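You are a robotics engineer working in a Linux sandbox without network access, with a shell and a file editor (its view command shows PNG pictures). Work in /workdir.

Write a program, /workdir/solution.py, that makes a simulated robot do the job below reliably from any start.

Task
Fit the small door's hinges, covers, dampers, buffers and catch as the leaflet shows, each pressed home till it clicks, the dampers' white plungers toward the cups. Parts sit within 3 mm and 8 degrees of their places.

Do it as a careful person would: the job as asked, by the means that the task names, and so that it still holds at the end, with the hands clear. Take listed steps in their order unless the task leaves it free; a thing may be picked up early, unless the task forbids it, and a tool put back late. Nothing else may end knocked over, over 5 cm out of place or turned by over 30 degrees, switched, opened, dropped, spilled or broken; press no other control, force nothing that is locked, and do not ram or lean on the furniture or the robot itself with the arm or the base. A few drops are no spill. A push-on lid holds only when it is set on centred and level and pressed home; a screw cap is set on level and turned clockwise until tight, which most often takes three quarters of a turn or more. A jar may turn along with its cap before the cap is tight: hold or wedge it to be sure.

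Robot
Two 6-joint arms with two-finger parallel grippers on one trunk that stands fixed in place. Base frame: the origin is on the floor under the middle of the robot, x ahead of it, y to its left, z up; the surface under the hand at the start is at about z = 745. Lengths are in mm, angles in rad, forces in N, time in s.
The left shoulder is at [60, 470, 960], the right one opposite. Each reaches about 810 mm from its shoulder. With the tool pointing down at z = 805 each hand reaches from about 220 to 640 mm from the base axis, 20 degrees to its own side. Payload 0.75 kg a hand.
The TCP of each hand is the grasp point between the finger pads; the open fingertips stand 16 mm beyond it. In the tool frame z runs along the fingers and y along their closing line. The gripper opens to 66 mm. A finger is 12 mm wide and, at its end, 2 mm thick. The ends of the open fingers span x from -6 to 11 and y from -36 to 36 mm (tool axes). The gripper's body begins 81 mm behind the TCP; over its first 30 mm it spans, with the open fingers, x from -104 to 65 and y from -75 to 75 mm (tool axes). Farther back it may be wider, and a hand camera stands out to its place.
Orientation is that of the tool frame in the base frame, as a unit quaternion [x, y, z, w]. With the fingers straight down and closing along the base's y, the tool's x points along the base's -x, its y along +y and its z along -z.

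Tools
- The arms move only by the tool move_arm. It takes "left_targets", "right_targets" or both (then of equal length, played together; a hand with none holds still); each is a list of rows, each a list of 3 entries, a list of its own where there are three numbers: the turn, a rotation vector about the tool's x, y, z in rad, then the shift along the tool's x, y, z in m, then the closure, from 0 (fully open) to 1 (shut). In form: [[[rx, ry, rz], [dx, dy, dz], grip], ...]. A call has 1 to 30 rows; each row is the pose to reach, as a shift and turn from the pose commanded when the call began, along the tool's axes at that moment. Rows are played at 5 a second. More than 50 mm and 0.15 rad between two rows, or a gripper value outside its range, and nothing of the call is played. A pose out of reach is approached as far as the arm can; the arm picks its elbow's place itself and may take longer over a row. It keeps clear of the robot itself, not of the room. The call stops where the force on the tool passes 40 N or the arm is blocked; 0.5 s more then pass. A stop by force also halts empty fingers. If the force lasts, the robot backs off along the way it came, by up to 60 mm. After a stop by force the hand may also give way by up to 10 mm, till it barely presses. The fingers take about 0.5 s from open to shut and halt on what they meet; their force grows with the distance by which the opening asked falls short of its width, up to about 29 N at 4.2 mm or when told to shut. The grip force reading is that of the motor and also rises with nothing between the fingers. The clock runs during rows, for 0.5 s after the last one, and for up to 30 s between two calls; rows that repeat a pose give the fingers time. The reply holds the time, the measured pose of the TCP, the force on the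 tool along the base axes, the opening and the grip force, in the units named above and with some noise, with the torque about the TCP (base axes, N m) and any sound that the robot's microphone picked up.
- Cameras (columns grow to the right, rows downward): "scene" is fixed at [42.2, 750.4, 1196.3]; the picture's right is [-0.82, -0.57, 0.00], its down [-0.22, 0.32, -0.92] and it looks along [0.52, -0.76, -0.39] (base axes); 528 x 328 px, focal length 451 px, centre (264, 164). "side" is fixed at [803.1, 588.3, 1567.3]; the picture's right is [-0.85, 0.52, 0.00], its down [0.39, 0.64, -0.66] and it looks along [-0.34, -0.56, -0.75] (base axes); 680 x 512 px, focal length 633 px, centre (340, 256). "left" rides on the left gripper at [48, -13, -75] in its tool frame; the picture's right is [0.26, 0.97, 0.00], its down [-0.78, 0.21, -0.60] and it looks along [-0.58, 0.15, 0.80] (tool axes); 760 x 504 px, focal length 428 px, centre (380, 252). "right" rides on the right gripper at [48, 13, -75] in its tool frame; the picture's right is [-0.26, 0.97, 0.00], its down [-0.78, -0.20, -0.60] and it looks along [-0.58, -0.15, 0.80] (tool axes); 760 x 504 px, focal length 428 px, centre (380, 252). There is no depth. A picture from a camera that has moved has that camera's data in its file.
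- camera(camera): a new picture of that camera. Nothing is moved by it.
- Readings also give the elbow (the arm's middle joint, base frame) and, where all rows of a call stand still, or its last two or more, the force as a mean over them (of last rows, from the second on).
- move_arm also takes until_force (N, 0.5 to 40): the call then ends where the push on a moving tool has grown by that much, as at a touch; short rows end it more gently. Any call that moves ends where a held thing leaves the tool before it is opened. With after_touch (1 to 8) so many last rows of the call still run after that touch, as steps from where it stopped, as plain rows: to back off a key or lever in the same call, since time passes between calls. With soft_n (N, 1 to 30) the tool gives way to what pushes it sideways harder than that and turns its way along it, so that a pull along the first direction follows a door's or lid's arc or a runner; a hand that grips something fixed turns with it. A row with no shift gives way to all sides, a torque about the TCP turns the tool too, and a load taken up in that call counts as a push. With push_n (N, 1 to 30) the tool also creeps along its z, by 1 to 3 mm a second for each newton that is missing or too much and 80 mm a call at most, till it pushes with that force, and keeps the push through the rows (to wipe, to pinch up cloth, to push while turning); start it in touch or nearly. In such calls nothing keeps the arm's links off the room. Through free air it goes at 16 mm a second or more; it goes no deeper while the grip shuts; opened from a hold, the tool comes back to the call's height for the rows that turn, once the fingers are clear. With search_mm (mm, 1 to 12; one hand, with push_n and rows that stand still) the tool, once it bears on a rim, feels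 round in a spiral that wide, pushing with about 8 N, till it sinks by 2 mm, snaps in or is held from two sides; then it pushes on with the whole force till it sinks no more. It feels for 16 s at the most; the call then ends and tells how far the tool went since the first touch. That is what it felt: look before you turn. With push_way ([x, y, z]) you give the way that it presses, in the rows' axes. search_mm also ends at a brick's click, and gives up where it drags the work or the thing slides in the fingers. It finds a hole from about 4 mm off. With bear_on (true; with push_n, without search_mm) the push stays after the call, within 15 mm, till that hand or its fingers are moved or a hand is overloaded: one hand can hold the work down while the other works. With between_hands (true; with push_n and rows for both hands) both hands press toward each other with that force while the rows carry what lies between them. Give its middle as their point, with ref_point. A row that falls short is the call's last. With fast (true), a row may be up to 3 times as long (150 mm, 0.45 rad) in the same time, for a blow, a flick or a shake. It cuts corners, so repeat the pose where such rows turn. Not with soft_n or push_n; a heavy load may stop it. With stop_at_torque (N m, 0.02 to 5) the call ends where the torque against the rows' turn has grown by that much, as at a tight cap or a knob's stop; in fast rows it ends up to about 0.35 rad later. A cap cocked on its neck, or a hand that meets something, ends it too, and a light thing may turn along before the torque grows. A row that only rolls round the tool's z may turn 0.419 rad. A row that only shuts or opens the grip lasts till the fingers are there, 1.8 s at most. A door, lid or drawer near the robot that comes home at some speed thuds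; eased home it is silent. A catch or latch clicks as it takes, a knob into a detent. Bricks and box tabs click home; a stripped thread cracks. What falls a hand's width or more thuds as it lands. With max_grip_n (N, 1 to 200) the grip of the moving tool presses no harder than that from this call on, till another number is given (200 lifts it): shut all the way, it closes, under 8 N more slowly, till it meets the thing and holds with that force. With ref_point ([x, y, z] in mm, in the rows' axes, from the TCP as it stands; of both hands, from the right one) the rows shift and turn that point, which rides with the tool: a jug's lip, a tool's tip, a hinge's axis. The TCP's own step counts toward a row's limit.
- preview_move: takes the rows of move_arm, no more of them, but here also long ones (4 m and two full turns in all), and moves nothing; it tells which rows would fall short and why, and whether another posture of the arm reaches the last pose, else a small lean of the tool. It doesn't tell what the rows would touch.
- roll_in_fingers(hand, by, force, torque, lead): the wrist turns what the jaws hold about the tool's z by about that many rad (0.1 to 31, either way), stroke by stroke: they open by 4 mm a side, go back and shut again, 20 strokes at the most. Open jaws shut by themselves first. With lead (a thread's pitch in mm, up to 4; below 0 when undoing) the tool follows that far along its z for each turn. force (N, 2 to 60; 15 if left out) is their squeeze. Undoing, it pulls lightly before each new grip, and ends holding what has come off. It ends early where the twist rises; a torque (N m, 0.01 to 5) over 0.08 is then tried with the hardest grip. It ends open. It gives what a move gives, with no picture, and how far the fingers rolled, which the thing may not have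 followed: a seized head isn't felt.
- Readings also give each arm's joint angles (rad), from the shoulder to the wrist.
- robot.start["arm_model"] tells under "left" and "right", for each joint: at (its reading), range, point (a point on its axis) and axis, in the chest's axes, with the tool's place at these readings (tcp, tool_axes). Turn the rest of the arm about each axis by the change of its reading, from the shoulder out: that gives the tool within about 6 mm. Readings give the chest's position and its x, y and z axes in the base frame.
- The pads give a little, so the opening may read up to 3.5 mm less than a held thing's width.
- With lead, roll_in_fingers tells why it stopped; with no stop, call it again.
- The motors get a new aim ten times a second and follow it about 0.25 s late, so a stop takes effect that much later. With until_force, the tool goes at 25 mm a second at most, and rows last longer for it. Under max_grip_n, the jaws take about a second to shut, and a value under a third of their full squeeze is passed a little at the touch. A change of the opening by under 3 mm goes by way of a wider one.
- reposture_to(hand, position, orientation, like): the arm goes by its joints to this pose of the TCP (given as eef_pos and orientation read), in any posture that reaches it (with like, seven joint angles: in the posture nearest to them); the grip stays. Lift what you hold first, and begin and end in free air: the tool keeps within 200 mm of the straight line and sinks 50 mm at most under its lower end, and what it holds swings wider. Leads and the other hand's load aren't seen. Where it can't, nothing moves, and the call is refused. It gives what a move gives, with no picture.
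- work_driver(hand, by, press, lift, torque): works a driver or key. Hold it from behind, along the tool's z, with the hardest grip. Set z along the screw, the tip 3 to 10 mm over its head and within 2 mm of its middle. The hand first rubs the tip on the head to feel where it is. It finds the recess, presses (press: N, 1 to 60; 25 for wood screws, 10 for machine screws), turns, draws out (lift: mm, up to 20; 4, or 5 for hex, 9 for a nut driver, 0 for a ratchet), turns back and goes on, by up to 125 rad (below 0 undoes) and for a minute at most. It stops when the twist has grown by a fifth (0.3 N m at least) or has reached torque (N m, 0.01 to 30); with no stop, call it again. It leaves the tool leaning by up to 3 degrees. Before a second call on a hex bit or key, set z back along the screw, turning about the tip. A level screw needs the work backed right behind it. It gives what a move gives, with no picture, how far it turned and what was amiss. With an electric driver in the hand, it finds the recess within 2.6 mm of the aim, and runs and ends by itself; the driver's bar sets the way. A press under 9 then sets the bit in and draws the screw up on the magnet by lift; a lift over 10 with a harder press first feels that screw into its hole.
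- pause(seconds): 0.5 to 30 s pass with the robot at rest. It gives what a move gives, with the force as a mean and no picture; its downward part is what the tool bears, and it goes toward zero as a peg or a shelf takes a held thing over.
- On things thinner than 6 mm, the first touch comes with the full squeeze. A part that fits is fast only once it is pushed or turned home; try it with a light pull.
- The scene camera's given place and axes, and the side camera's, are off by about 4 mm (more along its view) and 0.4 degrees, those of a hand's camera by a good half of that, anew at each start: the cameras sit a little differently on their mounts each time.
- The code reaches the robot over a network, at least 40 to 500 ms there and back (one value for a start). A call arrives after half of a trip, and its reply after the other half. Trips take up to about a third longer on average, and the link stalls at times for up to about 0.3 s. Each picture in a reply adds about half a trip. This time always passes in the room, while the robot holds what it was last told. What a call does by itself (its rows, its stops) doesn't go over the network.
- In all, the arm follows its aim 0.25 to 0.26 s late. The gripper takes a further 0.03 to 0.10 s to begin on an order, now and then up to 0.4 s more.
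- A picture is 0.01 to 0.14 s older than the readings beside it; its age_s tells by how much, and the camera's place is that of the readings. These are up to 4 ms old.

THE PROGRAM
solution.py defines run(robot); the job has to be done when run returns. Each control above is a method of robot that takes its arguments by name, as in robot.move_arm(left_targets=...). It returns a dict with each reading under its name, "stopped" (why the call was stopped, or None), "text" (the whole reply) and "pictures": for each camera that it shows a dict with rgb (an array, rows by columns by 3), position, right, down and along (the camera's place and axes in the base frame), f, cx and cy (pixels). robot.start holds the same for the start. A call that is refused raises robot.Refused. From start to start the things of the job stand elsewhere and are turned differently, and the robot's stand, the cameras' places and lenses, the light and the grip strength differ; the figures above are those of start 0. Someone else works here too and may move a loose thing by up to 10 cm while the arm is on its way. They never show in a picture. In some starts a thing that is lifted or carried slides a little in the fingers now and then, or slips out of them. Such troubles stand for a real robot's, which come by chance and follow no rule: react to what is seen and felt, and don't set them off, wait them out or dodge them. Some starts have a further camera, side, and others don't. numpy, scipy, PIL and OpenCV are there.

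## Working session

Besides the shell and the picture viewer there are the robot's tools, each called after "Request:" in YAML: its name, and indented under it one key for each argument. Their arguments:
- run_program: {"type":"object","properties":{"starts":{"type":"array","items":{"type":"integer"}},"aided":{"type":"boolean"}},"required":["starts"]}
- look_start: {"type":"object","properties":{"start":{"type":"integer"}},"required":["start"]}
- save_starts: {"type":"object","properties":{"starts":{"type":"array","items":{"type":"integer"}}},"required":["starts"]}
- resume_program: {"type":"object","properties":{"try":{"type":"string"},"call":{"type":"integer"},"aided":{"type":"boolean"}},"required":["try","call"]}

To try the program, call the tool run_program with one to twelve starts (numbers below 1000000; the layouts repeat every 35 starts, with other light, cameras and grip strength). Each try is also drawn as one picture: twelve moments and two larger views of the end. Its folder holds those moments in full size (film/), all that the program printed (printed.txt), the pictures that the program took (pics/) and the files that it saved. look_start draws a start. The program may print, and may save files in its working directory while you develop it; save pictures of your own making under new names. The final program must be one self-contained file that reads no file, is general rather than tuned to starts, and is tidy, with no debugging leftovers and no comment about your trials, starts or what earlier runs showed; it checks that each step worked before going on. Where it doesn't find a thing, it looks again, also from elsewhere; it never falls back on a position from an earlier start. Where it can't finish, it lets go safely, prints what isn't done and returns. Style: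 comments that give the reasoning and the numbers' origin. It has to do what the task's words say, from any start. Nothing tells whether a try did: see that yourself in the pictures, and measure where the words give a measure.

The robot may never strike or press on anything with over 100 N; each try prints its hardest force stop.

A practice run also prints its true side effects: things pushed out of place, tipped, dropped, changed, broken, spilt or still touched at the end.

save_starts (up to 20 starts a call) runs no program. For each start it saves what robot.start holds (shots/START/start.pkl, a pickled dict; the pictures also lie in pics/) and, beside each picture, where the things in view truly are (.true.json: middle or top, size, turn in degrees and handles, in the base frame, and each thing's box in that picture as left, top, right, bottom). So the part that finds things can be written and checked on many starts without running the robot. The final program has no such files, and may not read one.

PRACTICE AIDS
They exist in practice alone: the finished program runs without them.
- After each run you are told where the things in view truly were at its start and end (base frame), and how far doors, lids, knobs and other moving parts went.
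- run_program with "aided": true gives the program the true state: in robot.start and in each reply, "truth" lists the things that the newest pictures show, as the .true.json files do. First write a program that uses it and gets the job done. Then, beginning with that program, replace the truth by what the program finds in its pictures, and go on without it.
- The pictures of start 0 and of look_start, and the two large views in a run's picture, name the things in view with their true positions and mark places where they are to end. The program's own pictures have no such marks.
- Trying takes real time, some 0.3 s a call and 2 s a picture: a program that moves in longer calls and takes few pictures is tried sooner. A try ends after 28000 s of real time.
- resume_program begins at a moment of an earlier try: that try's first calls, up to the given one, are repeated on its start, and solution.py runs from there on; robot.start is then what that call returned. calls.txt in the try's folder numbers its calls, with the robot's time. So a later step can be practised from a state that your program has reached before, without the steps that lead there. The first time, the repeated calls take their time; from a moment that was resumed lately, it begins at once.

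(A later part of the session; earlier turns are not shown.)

Request:
run_program:
  starts: [7,19,34,0,2,3,4,5,6,8,28,12]

```text
start 7: the program ran to its end; ended at 1050 s after 785 calls; force stops 0; side effects: none; picture: runs/020_start7/film.png
truly, at the start (base frame, mm): press-in hinge middle [363.0, -96.0, 759.0], turned 2.0 degrees; press-in hinge middle [378.0, -253.0, 767.0], turned -39.0 degrees; cup cover middle [570.0, 225.0, 768.0], turned -90.0 degrees; cup cover middle [570.0, -265.0, 768.0], turned -90.0 degrees; hinge damper middle [384.0, 35.0, 767.0], turned 84.0 degrees; hinge damper middle [440.0, -431.0, 755.0], turned 141.0 degrees; door buffer middle [514.0, 359.0, 754.0], turned 150.0 degrees; door buffer middle [527.0, -444.0, 754.0], turned 65.0 degrees; magnet catch middle [562.0, -359.0, 766.0], turned 14.0 degrees; door jig board middle [520.0, -20.0, 763.0], turned -90.0 degrees; small cabinet door middle [553.0, -20.0, 766.0], turned -90.0 degrees
truly, at the end (base frame, mm): press-in hinge middle [449.0, 89.0, 785.0], turned -90.0 degrees; press-in hinge middle [449.0, -131.0, 785.0], turned -90.0 degrees; cup cover middle [492.0, 89.0, 780.0], turned -90.0 degrees; cup cover middle [492.0, -131.0, 780.0], turned -90.0 degrees; hinge damper middle [440.0, 89.0, 805.0], turned -90.0 degrees; hinge damper middle [440.0, -131.0, 805.0], turned -90.0 degrees; door buffer middle [625.0, 134.0, 777.0], turned -159.0 degrees; door buffer middle [625.0, -176.0, 777.0], turned 141.0 degrees; magnet catch middle [564.0, -361.0, 766.0], turned 18.0 degrees
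SOL:1515: RuntimeWarning: invalid value encountered in divide
  self.note('hold', kind.name, (fit.matched / fit.total).round(2), fit.total.round(), inv(part.pose) @ fit.pose, np.sqrt(fit.doubt.diagonal()[3:]), arm.opening)

start 19: the program ran to its end; ended at 1275 s after 925 calls; force stops 0; side effects: none; picture: runs/020_start19/film.png
truly, at the start (base frame, mm): press-in hinge middle [374.0, 241.0, 767.0], turned -148.0 degrees; press-in hinge middle [351.0, 101.0, 761.0], turned -147.0 degrees; cup cover middle [570.0, 275.0, 768.0], turned -90.0 degrees; cup cover middle [570.0, -215.0, 768.0], turned -90.0 degrees; hinge damper middle [539.0, 407.0, 758.0], turned 145.0 degrees; hinge damper middle [410.0, -91.0, 767.0], turned -37.0 degrees; door buffer middle [392.0, 422.0, 754.0], turned 12.0 degrees; door buffer middle [391.0, -29.0, 766.0], turned -125.0 degrees; magnet catch middle [420.0, -147.0, 766.0], turned -103.0 degrees; door jig board middle [520.0, 30.0, 763.0], turned -90.0 degrees; small cabinet door middle [553.0, 30.0, 766.0], turned -90.0 degrees
truly, at the end (base frame, mm): press-in hinge middle [449.0, 140.0, 785.0], turned -90.0 degrees; press-in hinge middle [448.0, -80.0, 785.0], turned -90.0 degrees; cup cover middle [492.0, 140.0, 780.0], turned -90.0 degrees; cup cover middle [491.0, -80.0, 780.0], turned -90.0 degrees; hinge damper middle [440.0, 140.0, 805.0], turned -90.0 degrees; hinge damper middle [422.0, -40.0, 767.0], turned -37.0 degrees; door buffer middle [624.0, -125.0, 777.0], turned 31.0 degrees; door buffer middle [625.0, 185.0, 777.0], turned -50.0 degrees; magnet catch middle [625.0, 30.0, 776.0], turned -64.0 degrees

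start 34: the program ran to its end; ended at 852 s after 689 calls; force stops 0; side effects: none; picture: runs/020_start34/film.png
truly, at the start (base frame, mm): press-in hinge middle [513.0, 344.0, 765.0], turned -43.0 degrees; press-in hinge middle [345.0, -234.0, 761.0], turned -47.0 degrees; cup cover middle [570.0, 225.0, 768.0], turned -90.0 degrees; cup cover middle [570.0, -265.0, 768.0], turned -90.0 degrees; hinge damper middle [393.0, -3.0, 767.0], turned -143.0 degrees; hinge damper middle [433.0, -412.0, 755.0], turned -83.0 degrees; door buffer middle [390.0, 314.0, 766.0], turned -65.0 degrees; door buffer middle [429.0, -364.0, 766.0], turned -11.0 degrees; magnet catch middle [583.0, -434.0, 754.0], turned -1.0 degrees; door jig board middle [520.0, -20.0, 763.0], turned -90.0 degrees; small cabinet door middle [553.0, -20.0, 766.0], turned -90.0 degrees
truly, at the end (base frame, mm): press-in hinge middle [450.0, 90.0, 785.0], turned -90.0 degrees; press-in hinge middle [451.0, -130.0, 785.0], turned -90.0 degrees; cup cover middle [493.0, 90.0, 780.0], turned -90.0 degrees; cup cover middle [493.0, -130.0, 780.0], turned -90.0 degrees; hinge damper middle [441.0, 90.0, 805.0], turned -90.0 degrees; hinge damper middle [441.0, -130.0, 805.0], turned -90.0 degrees; door buffer middle [626.0, 135.0, 777.0], turned 71.0 degrees; door buffer middle [627.0, -175.0, 777.0], turned 141.0 degrees; magnet catch middle [626.0, -20.0, 776.0], turned 92.0 degrees

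start 0: the program ran to its end; ended at 1567 s after 1147 calls; force stops 0; side effects: none; picture: runs/020_start0/film.png
truly, at the start (base frame, mm): press-in hinge middle [576.0, 314.0, 759.0], turned -77.0 degrees; press-in hinge middle [444.0, -304.0, 770.0], turned -179.0 degrees; cup cover middle [620.0, 175.0, 768.0], turned -90.0 degrees; cup cover middle [620.0, -315.0, 768.0], turned -90.0 degrees; hinge damper middle [431.0, 267.0, 767.0], turned 117.0 degrees; hinge damper middle [777.0, -327.0, 755.0], turned -155.0 degrees; door buffer middle [463.0, 213.0, 766.0], turned -119.0 degrees; door buffer middle [689.0, -393.0, 766.0], turned 123.0 degrees; magnet catch middle [539.0, -366.0, 766.0], turned -172.0 degrees; door jig board middle [570.0, -70.0, 763.0], turned -90.0 degrees; small cabinet door middle [603.0, -70.0, 766.0], turned -90.0 degrees
truly, at the end (base frame, mm): press-in hinge middle [500.0, 40.0, 785.0], turned -90.0 degrees; press-in hinge middle [501.0, -181.0, 785.0], turned -89.0 degrees; cup cover middle [543.0, 40.0, 780.0], turned -90.0 degrees; cup cover middle [543.0, -180.0, 780.0], turned -90.0 degrees; hinge damper middle [491.0, 40.0, 805.0], turned -90.0 degrees; hinge damper middle [777.0, -327.0, 755.0], turned -155.0 degrees; door buffer middle [677.0, -225.0, 777.0], turned 84.0 degrees; door buffer middle [675.0, 85.0, 778.0], turned 124.0 degrees; magnet catch middle [676.0, -70.0, 776.0], turned -32.0 degrees

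start 2: the program ran to its end; ended at 1054 s after 741 calls; force stops 0; side effects: none; picture: runs/020_start2/film.png
truly, at the start (base frame, mm): press-in hinge middle [348.0, 126.0, 763.0], turned -70.0 degrees; press-in hinge middle [361.0, -25.0, 759.0], turned -178.0 degrees; cup cover middle [570.0, 175.0, 768.0], turned -90.0 degrees; cup cover middle [570.0, -315.0, 768.0], turned -90.0 degrees; hinge damper middle [389.0, 216.0, 767.0], turned -46.0 degrees; hinge damper middle [512.0, -470.0, 755.0], turned -51.0 degrees; door buffer middle [533.0, 156.0, 764.0], turned 88.0 degrees; door buffer middle [427.0, -461.0, 754.0], turned 125.0 degrees; magnet catch middle [367.0, -289.0, 754.0], turned 105.0 degrees; door jig board middle [520.0, -70.0, 763.0], turned -90.0 degrees; small cabinet door middle [553.0, -70.0, 766.0], turned -90.0 degrees
truly, at the end (base frame, mm): press-in hinge middle [347.0, 126.0, 763.0], turned -70.0 degrees; press-in hinge middle [450.0, 40.0, 785.0], turned -90.0 degrees; cup cover middle [493.0, 41.0, 780.0], turned -89.0 degrees; cup cover middle [570.0, -315.0, 768.0], turned -90.0 degrees; hinge damper middle [441.0, 40.0, 805.0], turned -90.0 degrees; hinge damper middle [512.0, -470.0, 755.0], turned -51.0 degrees; door buffer middle [626.0, 86.0, 777.0], turned -172.0 degrees; door buffer middle [626.0, -224.0, 777.0], turned -16.0 degrees; magnet catch middle [626.0, -69.0, 776.0], turned -45.0 degrees

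start 3: the program ran to its end; ended at 956 s after 670 calls; force stops 0; side effects: none; picture: runs/020_start3/film.png
truly, at the start (base frame, mm): press-in hinge middle [378.0, 165.0, 767.0], turned -121.0 degrees; press-in hinge middle [395.0, -113.0, 770.0], turned 40.0 degrees; cup cover middle [570.0, 225.0, 768.0], turned -90.0 degrees; cup cover middle [570.0, -265.0, 768.0], turned -90.0 degrees; hinge damper middle [508.0, 226.0, 772.0], turned -173.0 degrees; hinge damper middle [390.0, -361.0, 767.0], turned -116.0 degrees; door buffer middle [351.0, 304.0, 754.0], turned -141.0 degrees; door buffer middle [429.0, -198.0, 766.0], turned -110.0 degrees; magnet catch middle [406.0, -413.0, 754.0], turned -155.0 degrees; door jig board middle [520.0, -20.0, 763.0], turned -90.0 degrees; small cabinet door middle [553.0, -20.0, 766.0], turned -90.0 degrees
truly, at the end (base frame, mm): press-in hinge middle [450.0, 90.0, 785.0], turned -90.0 degrees; press-in hinge middle [450.0, -130.0, 785.0], turned -90.0 degrees; cup cover middle [492.0, 90.0, 780.0], turned -89.0 degrees; cup cover middle [493.0, -130.0, 780.0], turned -90.0 degrees; hinge damper middle [440.0, 90.0, 805.0], turned -90.0 degrees; hinge damper middle [441.0, -130.0, 805.0], turned -90.0 degrees; door buffer middle [351.0, 304.0, 754.0], turned -141.0 degrees; door buffer middle [625.0, 135.0, 777.0], turned 58.0 degrees; magnet catch middle [625.0, -20.0, 776.0], turned -20.0 degrees

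start 4: the program ran to its end; ended at 1712 s after 1221 calls; force stops 0; side effects: none; picture: runs/020_start4/film.png
truly, at the start (base frame, mm): press-in hinge middle [386.0, -82.0, 767.0], turned -36.0 degrees; press-in hinge middle [388.0, -355.0, 762.0], turned 94.0 degrees; cup cover middle [570.0, 175.0, 768.0], turned -90.0 degrees; cup cover middle [570.0, -315.0, 768.0], turned -90.0 degrees; hinge damper middle [418.0, 250.0, 767.0], turned -17.0 degrees; hinge damper middle [487.0, -448.0, 755.0], turned 95.0 degrees; door buffer middle [531.0, 316.0, 754.0], turned -84.0 degrees; door buffer middle [415.0, -180.0, 766.0], turned -140.0 degrees; magnet catch middle [709.0, -301.0, 754.0], turned -102.0 degrees; door jig board middle [520.0, -70.0, 763.0], turned -90.0 degrees; small cabinet door middle [553.0, -70.0, 766.0], turned -90.0 degrees
truly, at the end (base frame, mm): press-in hinge middle [450.0, -181.0, 785.0], turned -90.0 degrees; press-in hinge middle [450.0, 40.0, 785.0], turned -91.0 degrees; cup cover middle [493.0, 39.0, 780.0], turned -90.0 degrees; cup cover middle [493.0, -181.0, 780.0], turned -90.0 degrees; hinge damper middle [441.0, -181.0, 805.0], turned -90.0 degrees; hinge damper middle [441.0, 40.0, 805.0], turned -90.0 degrees; door buffer middle [625.0, 85.0, 777.0], turned -150.0 degrees; door buffer middle [415.0, -180.0, 766.0], turned -140.0 degrees; magnet catch middle [709.0, -301.0, 754.0], turned -102.0 degrees

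start 5: the program crashed; ended at 816 s after 545 calls; force stops 0; side effects: door buffer0 is still touched; picture: runs/020_start5/film.png
truly, at the start (base frame, mm): press-in hinge middle [603.0, 230.0, 770.0], turned 74.0 degrees; press-in hinge middle [363.0, -155.0, 763.0], turned -158.0 degrees; cup cover middle [570.0, 125.0, 768.0], turned -90.0 degrees; cup cover middle [570.0, -365.0, 768.0], turned -90.0 degrees; hinge damper middle [548.0, 268.0, 755.0], turned 21.0 degrees; hinge damper middle [677.0, -428.0, 755.0], turned 7.0 degrees; door buffer middle [396.0, -81.0, 766.0], turned 160.0 degrees; door buffer middle [597.0, -350.0, 764.0], turned -89.0 degrees; magnet catch middle [385.0, -305.0, 766.0], turned 99.0 degrees; door jig board middle [520.0, -120.0, 763.0], turned -90.0 degrees; small cabinet door middle [553.0, -120.0, 766.0], turned -90.0 degrees
truly, at the end (base frame, mm): press-in hinge middle [450.0, -10.0, 785.0], turned -90.0 degrees; press-in hinge middle [363.0, -155.0, 763.0], turned -159.0 degrees; cup cover middle [570.0, 125.0, 768.0], turned -90.0 degrees; cup cover middle [493.0, -9.0, 780.0], turned -90.0 degrees; hinge damper middle [548.0, 268.0, 755.0], turned 21.0 degrees; hinge damper middle [441.0, -10.0, 805.0], turned -90.0 degrees; door buffer middle [379.0, 45.0, 798.0], turned -41.0 degrees; door buffer middle [598.0, -350.0, 764.0], turned -89.0 degrees; magnet catch middle [385.0, -305.0, 766.0], turned 99.0 degrees; small cabinet door middle [553.0, -119.0, 766.0], turned -90.0 degrees; door leaflet middle [783.0, -112.0, 878.0], turned -88.0 degrees; door jig board middle [520.0, -120.0, 763.0], turned -90.0 degrees
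Traceback (most recent call last):
  File "/workdir/dev/exp2.py", line 22, in run
    last=seat; label(f'{seat.name[4:]} {seat.tries}'); c.fill(seat); dump()
                                                       ~~~~~~^^^^^^
  File "SOL", line 1702, in fill
    self.free_hands()
    ~~~~~~~~~~~~~~~^^
  File "SOL", line 1689, in free_hands
    self.put_away(arm)
    ~~~~~~~~~~~~~^^^^^
  File "SOL", line 1558, in put_away
    self.set_down(arm, goals[costs.argmin()])
    ~~~~~~~~~~~~~^^^^^^^^^^^^^^^^^^^^^^^^^^^^
  File "SOL", line 1542, in set_down
    arm.lower(shift(0, 0, TABLE - lowest) @ tool, short=-1.5, within=2)
    ~~~~~~~~~^^^^^^^^^^^^^^^^^^^^^^^^^^^^^^^^^^^^^^^^^^^^^^^^^^^^^^^^^^
  File "SOL", line 856, in lower
    self.steer(tool, point, None if level and left < -level / 2 else down)
    ~~~~~~~~~~^^^^^^^^^^^^^^^^^^^^^^^^^^^^^^^^^^^^^^^^^^^^^^^^^^^^^^^^^^^^
  File "SOL", line 834, in steer
    self.play(self.between(self.aim, self.aim + worth * (step + np.sign(step) * slack)))
    ~~~~~~~~~^^^^^^^^^^^^^^^^^^^^^^^^^^^^^^^^^^^^^^^^^^^^^^^^^^^^^^^^^^^^^^^^^^^^^^^^^^^
  File "/workdir/dev/dbg.py", line 49, in play
    q0,a0=a.joints,a.aim; r=_play(a,aims,*k); LOG['S'].append((a.name,LOG['label'],len(aims),q0,a0,a.aim,a.joints,np.array(a.force),a.cell.reply['time_s'])); return r
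                            ~~~~~^^^^^^^^^^^
  File "SOL", line 768, in play
    reply = self.cell.call('move_arm', **{self.name + '_targets': rows})
  File "/workdir/dev/dbg.py", line 25, in call
    r=_call(s,name,**kw); LOG['calls']+=1
  File "SOL", line 1219, in call
    self.reply = getattr(self.robot, name)(**arguments)
                 ~~~~~~~~~~~~~~~~~~~~~~~~~^^^^^^^^^^^^^
Refused: row 6 steps farther than a row can; nothing moved

start 6: the program ran to its end; ended at 919 s after 587 calls; force stops 0; side effects: none; picture: runs/020_start6/film.png
truly, at the start (base frame, mm): press-in hinge middle [408.0, 4.0, 770.0], turned 174.0 degrees; press-in hinge middle [694.0, -407.0, 761.0], turned 135.0 degrees; cup cover middle [570.0, 175.0, 768.0], turned -90.0 degrees; cup cover middle [570.0, -315.0, 768.0], turned -90.0 degrees; hinge damper middle [365.0, 178.0, 757.0], turned 176.0 degrees; hinge damper middle [505.0, -455.0, 756.0], turned 158.0 degrees; door buffer middle [387.0, 133.0, 766.0], turned 80.0 degrees; door buffer middle [443.0, -319.0, 766.0], turned -5.0 degrees; magnet catch middle [425.0, -263.0, 766.0], turned -177.0 degrees; door jig board middle [520.0, -70.0, 763.0], turned -90.0 degrees; small cabinet door middle [553.0, -70.0, 766.0], turned -90.0 degrees
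truly, at the end (base frame, mm): press-in hinge middle [451.0, 40.0, 785.0], turned -90.0 degrees; press-in hinge middle [694.0, -407.0, 761.0], turned 136.0 degrees; cup cover middle [494.0, 41.0, 780.0], turned -90.0 degrees; cup cover middle [570.0, -315.0, 768.0], turned -90.0 degrees; hinge damper middle [365.0, 178.0, 757.0], turned 176.0 degrees; hinge damper middle [442.0, 40.0, 805.0], turned -90.0 degrees; door buffer middle [627.0, 86.0, 777.0], turned 170.0 degrees; door buffer middle [627.0, -224.0, 777.0], turned 156.0 degrees; magnet catch middle [627.0, -69.0, 776.0], turned 78.0 degrees

start 8: the program ran to its end; ended at 1618 s after 1033 calls; force stops 0; side effects: none; picture: runs/020_start8/film.png
truly, at the start (base frame, mm): press-in hinge middle [640.0, 344.0, 762.0], turned 55.0 degrees; press-in hinge middle [438.0, -240.0, 767.0], turned -87.0 degrees; cup cover middle [620.0, 225.0, 768.0], turned -90.0 degrees; cup cover middle [620.0, -265.0, 768.0], turned -90.0 degrees; hinge damper middle [436.0, -22.0, 767.0], turned -147.0 degrees; hinge damper middle [671.0, -411.0, 755.0], turned 135.0 degrees; door buffer middle [504.0, 366.0, 754.0], turned -137.0 degrees; door buffer middle [689.0, -323.0, 766.0], turned -11.0 degrees; magnet catch middle [585.0, -373.0, 766.0], turned 54.0 degrees; door jig board middle [570.0, -20.0, 763.0], turned -90.0 degrees; small cabinet door middle [603.0, -20.0, 766.0], turned -90.0 degrees
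truly, at the end (base frame, mm): press-in hinge middle [500.0, 90.0, 785.0], turned -90.0 degrees; press-in hinge middle [500.0, -130.0, 785.0], turned -90.0 degrees; cup cover middle [542.0, 90.0, 780.0], turned -90.0 degrees; cup cover middle [542.0, -130.0, 780.0], turned -90.0 degrees; hinge damper middle [490.0, 90.0, 805.0], turned -90.0 degrees; hinge damper middle [490.0, -130.0, 805.0], turned -90.0 degrees; door buffer middle [675.0, -175.0, 777.0], turned 174.0 degrees; door buffer middle [676.0, 135.0, 777.0], turned 174.0 degrees; magnet catch middle [585.0, -373.0, 766.0], turned 54.0 degrees

start 28: the program ran to its end; ended at 4249 s after 2956 calls; force stops 0; side effects: none; picture: runs/020_start28/film.png
truly, at the start (base frame, mm): press-in hinge middle [656.0, 335.0, 770.0], turned 9.0 degrees; press-in hinge middle [477.0, -375.0, 759.0], turned -64.0 degrees; cup cover middle [570.0, 275.0, 768.0], turned -90.0 degrees; cup cover middle [570.0, -215.0, 768.0], turned -90.0 degrees; hinge damper middle [387.0, 396.0, 760.0], turned 78.0 degrees; hinge damper middle [626.0, -308.0, 767.0], turned -90.0 degrees; door buffer middle [392.0, 161.0, 766.0], turned -38.0 degrees; door buffer middle [433.0, -49.0, 766.0], turned -30.0 degrees; magnet catch middle [479.0, -217.0, 766.0], turned 170.0 degrees; door jig board middle [520.0, 30.0, 763.0], turned -90.0 degrees; small cabinet door middle [553.0, 30.0, 766.0], turned -90.0 degrees
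truly, at the end (base frame, mm): press-in hinge middle [450.0, 135.0, 785.0], turned -90.0 degrees; press-in hinge middle [451.0, -85.0, 785.0], turned -90.0 degrees; cup cover middle [493.0, 135.0, 780.0], turned -90.0 degrees; cup cover middle [494.0, -85.0, 780.0], turned -90.0 degrees; hinge damper middle [318.0, 31.0, 757.0], turned -117.0 degrees; hinge damper middle [442.0, -85.0, 805.0], turned -90.0 degrees; door buffer middle [342.0, -191.0, 752.0], turned 177.0 degrees; door buffer middle [419.0, -6.0, 764.0], turned 17.0 degrees; magnet catch middle [480.0, -223.0, 766.0], turned 170.0 degrees

start 12: the program ran to its end; ended at 842 s after 630 calls; force stops 0; side effects: none; picture: runs/020_start12/film.png
truly, at the start (base frame, mm): press-in hinge middle [365.0, 31.0, 759.0], turned 5.0 degrees; press-in hinge middle [363.0, -79.0, 759.0], turned 179.0 degrees; cup cover middle [570.0, 225.0, 768.0], turned -90.0 degrees; cup cover middle [570.0, -265.0, 768.0], turned -90.0 degrees; hinge damper middle [550.0, 374.0, 755.0], turned -135.0 degrees; hinge damper middle [692.0, -325.0, 755.0], turned 75.0 degrees; door buffer middle [385.0, 358.0, 754.0], turned -173.0 degrees; door buffer middle [454.0, -443.0, 754.0], turned -157.0 degrees; magnet catch middle [506.0, -361.0, 766.0], turned 161.0 degrees; door jig board middle [520.0, -20.0, 763.0], turned -90.0 degrees; small cabinet door middle [553.0, -20.0, 766.0], turned -90.0 degrees
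truly, at the end (base frame, mm): press-in hinge middle [450.0, 90.0, 785.0], turned -90.0 degrees; press-in hinge middle [451.0, -130.0, 785.0], turned -90.0 degrees; cup cover middle [492.0, 90.0, 780.0], turned -90.0 degrees; cup cover middle [493.0, -130.0, 780.0], turned -90.0 degrees; hinge damper middle [550.0, 374.0, 755.0], turned -135.0 degrees; hinge damper middle [440.0, 90.0, 805.0], turned -90.0 degrees; door buffer middle [625.0, 136.0, 777.0], turned -78.0 degrees; door buffer middle [371.0, -403.0, 752.0], turned -116.0 degrees; magnet catch middle [626.0, -19.0, 776.0], turned 118.0 degrees
```

```bash
cd /workdir; for s in 7 19 34 0 2 3 4 5 6 8 28 12; do echo "#### $s"; grep -E "SETBACK|UNDONE|== end|>> .*(reach|leant|stopped|CAMERA|pop)" runs/020_start$s/log.txt | cut -c1-130 | uniq -c; done
```

```text
#### 7
      1    >> ['stopped in row 6 (right hand): the held thing left the tool; the commanded pose is now the measured one']
      1  * SETBACK stopped in row 6 (right hand): the held thing left the tool; the commanded pose is now the measured one
      7  * SETBACK no catch is in sight
      1 == end calls 682 cpu 48
      1 UNDONE ['the catch']
#### 19
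      1    >> ['heard: pop']
      1  * SETBACK the fingers missed the cover
      1    >> ['heard: pop']
      1  * SETBACK the damper is not where it was
      7  * SETBACK no damper is in sight
      1 == end calls 803 cpu 53
      1 UNDONE ['the right damper']
#### 34
      1 == end calls 596 cpu 41
      1 UNDONE []
#### 0
      8  * SETBACK no way to take the damper
      6  * SETBACK the buffer has slid too far in the fingers
      2    >> ['heard: pop']
      1  * SETBACK the catch has slid too far in the fingers
      1 == end calls 976 cpu 90
      1 UNDONE ['the right damper', 'the left buffer']
#### 2
      8  * SETBACK no way to take the hinge
      1    >> ['heard: pop']
      6  * SETBACK no way to take the cover
      1 == end calls 614 cpu 61
      1 UNDONE ['the right hinge', 'the left cover', 'the right cover', 'the right damper']
#### 3
      8  * SETBACK no way to take the buffer
      1    >> ['heard: pop']
      1 == end calls 561 cpu 77
      1 UNDONE ['the right buffer']
#### 4
      1    >> ['heard: pop']
      6  * SETBACK no way to take the cover
      8  * SETBACK no way to take the buffer
      8  * SETBACK no way to take the catch
      1 == end calls 1016 cpu 122
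      1 UNDONE ['the left cover', 'the right buffer', 'the catch']
#### 5
      8  * SETBACK no way to take the hinge
      6  * SETBACK no way to take the cover
      1  * SETBACK the buffer has slid too far in the fingers
#### 6
      1  * SETBACK the hinge is not where it was
      7  * SETBACK no hinge is in sight
      2    >> ['heard: pop']
      1 == end calls 504 cpu 44
      1 UNDONE ['the right hinge', 'the right cover', 'the right damper']
#### 8
      3  * SETBACK the buffer has slid too far in the fingers
      8  * SETBACK no way to take the catch
      1 == end calls 877 cpu 155
      1 UNDONE ['the catch']
#### 28
      1    >> ['heard: pop']
      1  * SETBACK the damper has slid too far in the fingers
     10  * SETBACK the damper does not enter
      1  * SETBACK the buffer has slid too far in the fingers
      1  * SETBACK the buffer is not where it was
      2  * SETBACK the buffer does not enter
      1  * SETBACK the buffer has slid too far in the fingers
      1  * SETBACK the buffer does not enter
      1  * SETBACK the buffer has moved
      8  * SETBACK no way to take the catch
      1 == end calls 2568 cpu 166
      1 UNDONE ['the left damper', 'the left buffer', 'the right buffer', 'the catch']
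#### 12
      8  * SETBACK no way to take the damper
      1  * SETBACK the buffer has moved
      1  * SETBACK the buffer is not where it was
      6  * SETBACK no buffer is in sight
      1 == end calls 520 cpu 63
      1 UNDONE ['the right damper', 'the right buffer']
```

```bash
cd /workdir; ls; wc -l src/* dev/*
```

```text
__pycache__
dev
mont.py
pics
runs
shots
solution.py
src
src_v0
src_v1
src_v2
start0
summ.py
summ.txt
v
    191 src/a_geom.py
    197 src/b_models.py
    230 src/c_view.py
    300 src/d_arm.py
    123 src/e_parts.py
    158 src/f_plan.py
    178 src/g_cell.py
    336 src/i_job.py
      0 dev/__pycache__
     16 dev/ba.py
     17 dev/cal6.py
     32 dev/cal6b.py
     24 dev/cover.py
      9 dev/crop.py
     53 dev/dbg.py
     15 dev/dq.py
     28 dev/dry.py
      4 dev/ed.py
    131 dev/eng.py
     33 dev/ex.py
     32 dev/ex2.py
     45 dev/exp1.py
     25 dev/exp2.py
     12 dev/exp3.py
     23 dev/exp4.py
     18 dev/fing.py
     38 dev/fing2.py
    117 dev/follow.pkl
     66 dev/jigba.py
     14 dev/jigba2.py
     35 dev/kin.py
     43 dev/lib.py
     34 dev/mfit.py
     33 dev/ortho.py
     54 dev/partba.py
     42 dev/parts.py
     12 dev/pm.py
      3 dev/show.sh
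     28 dev/t.py
     16 dev/tp.py
     11 dev/ts.py
   2776 total
```

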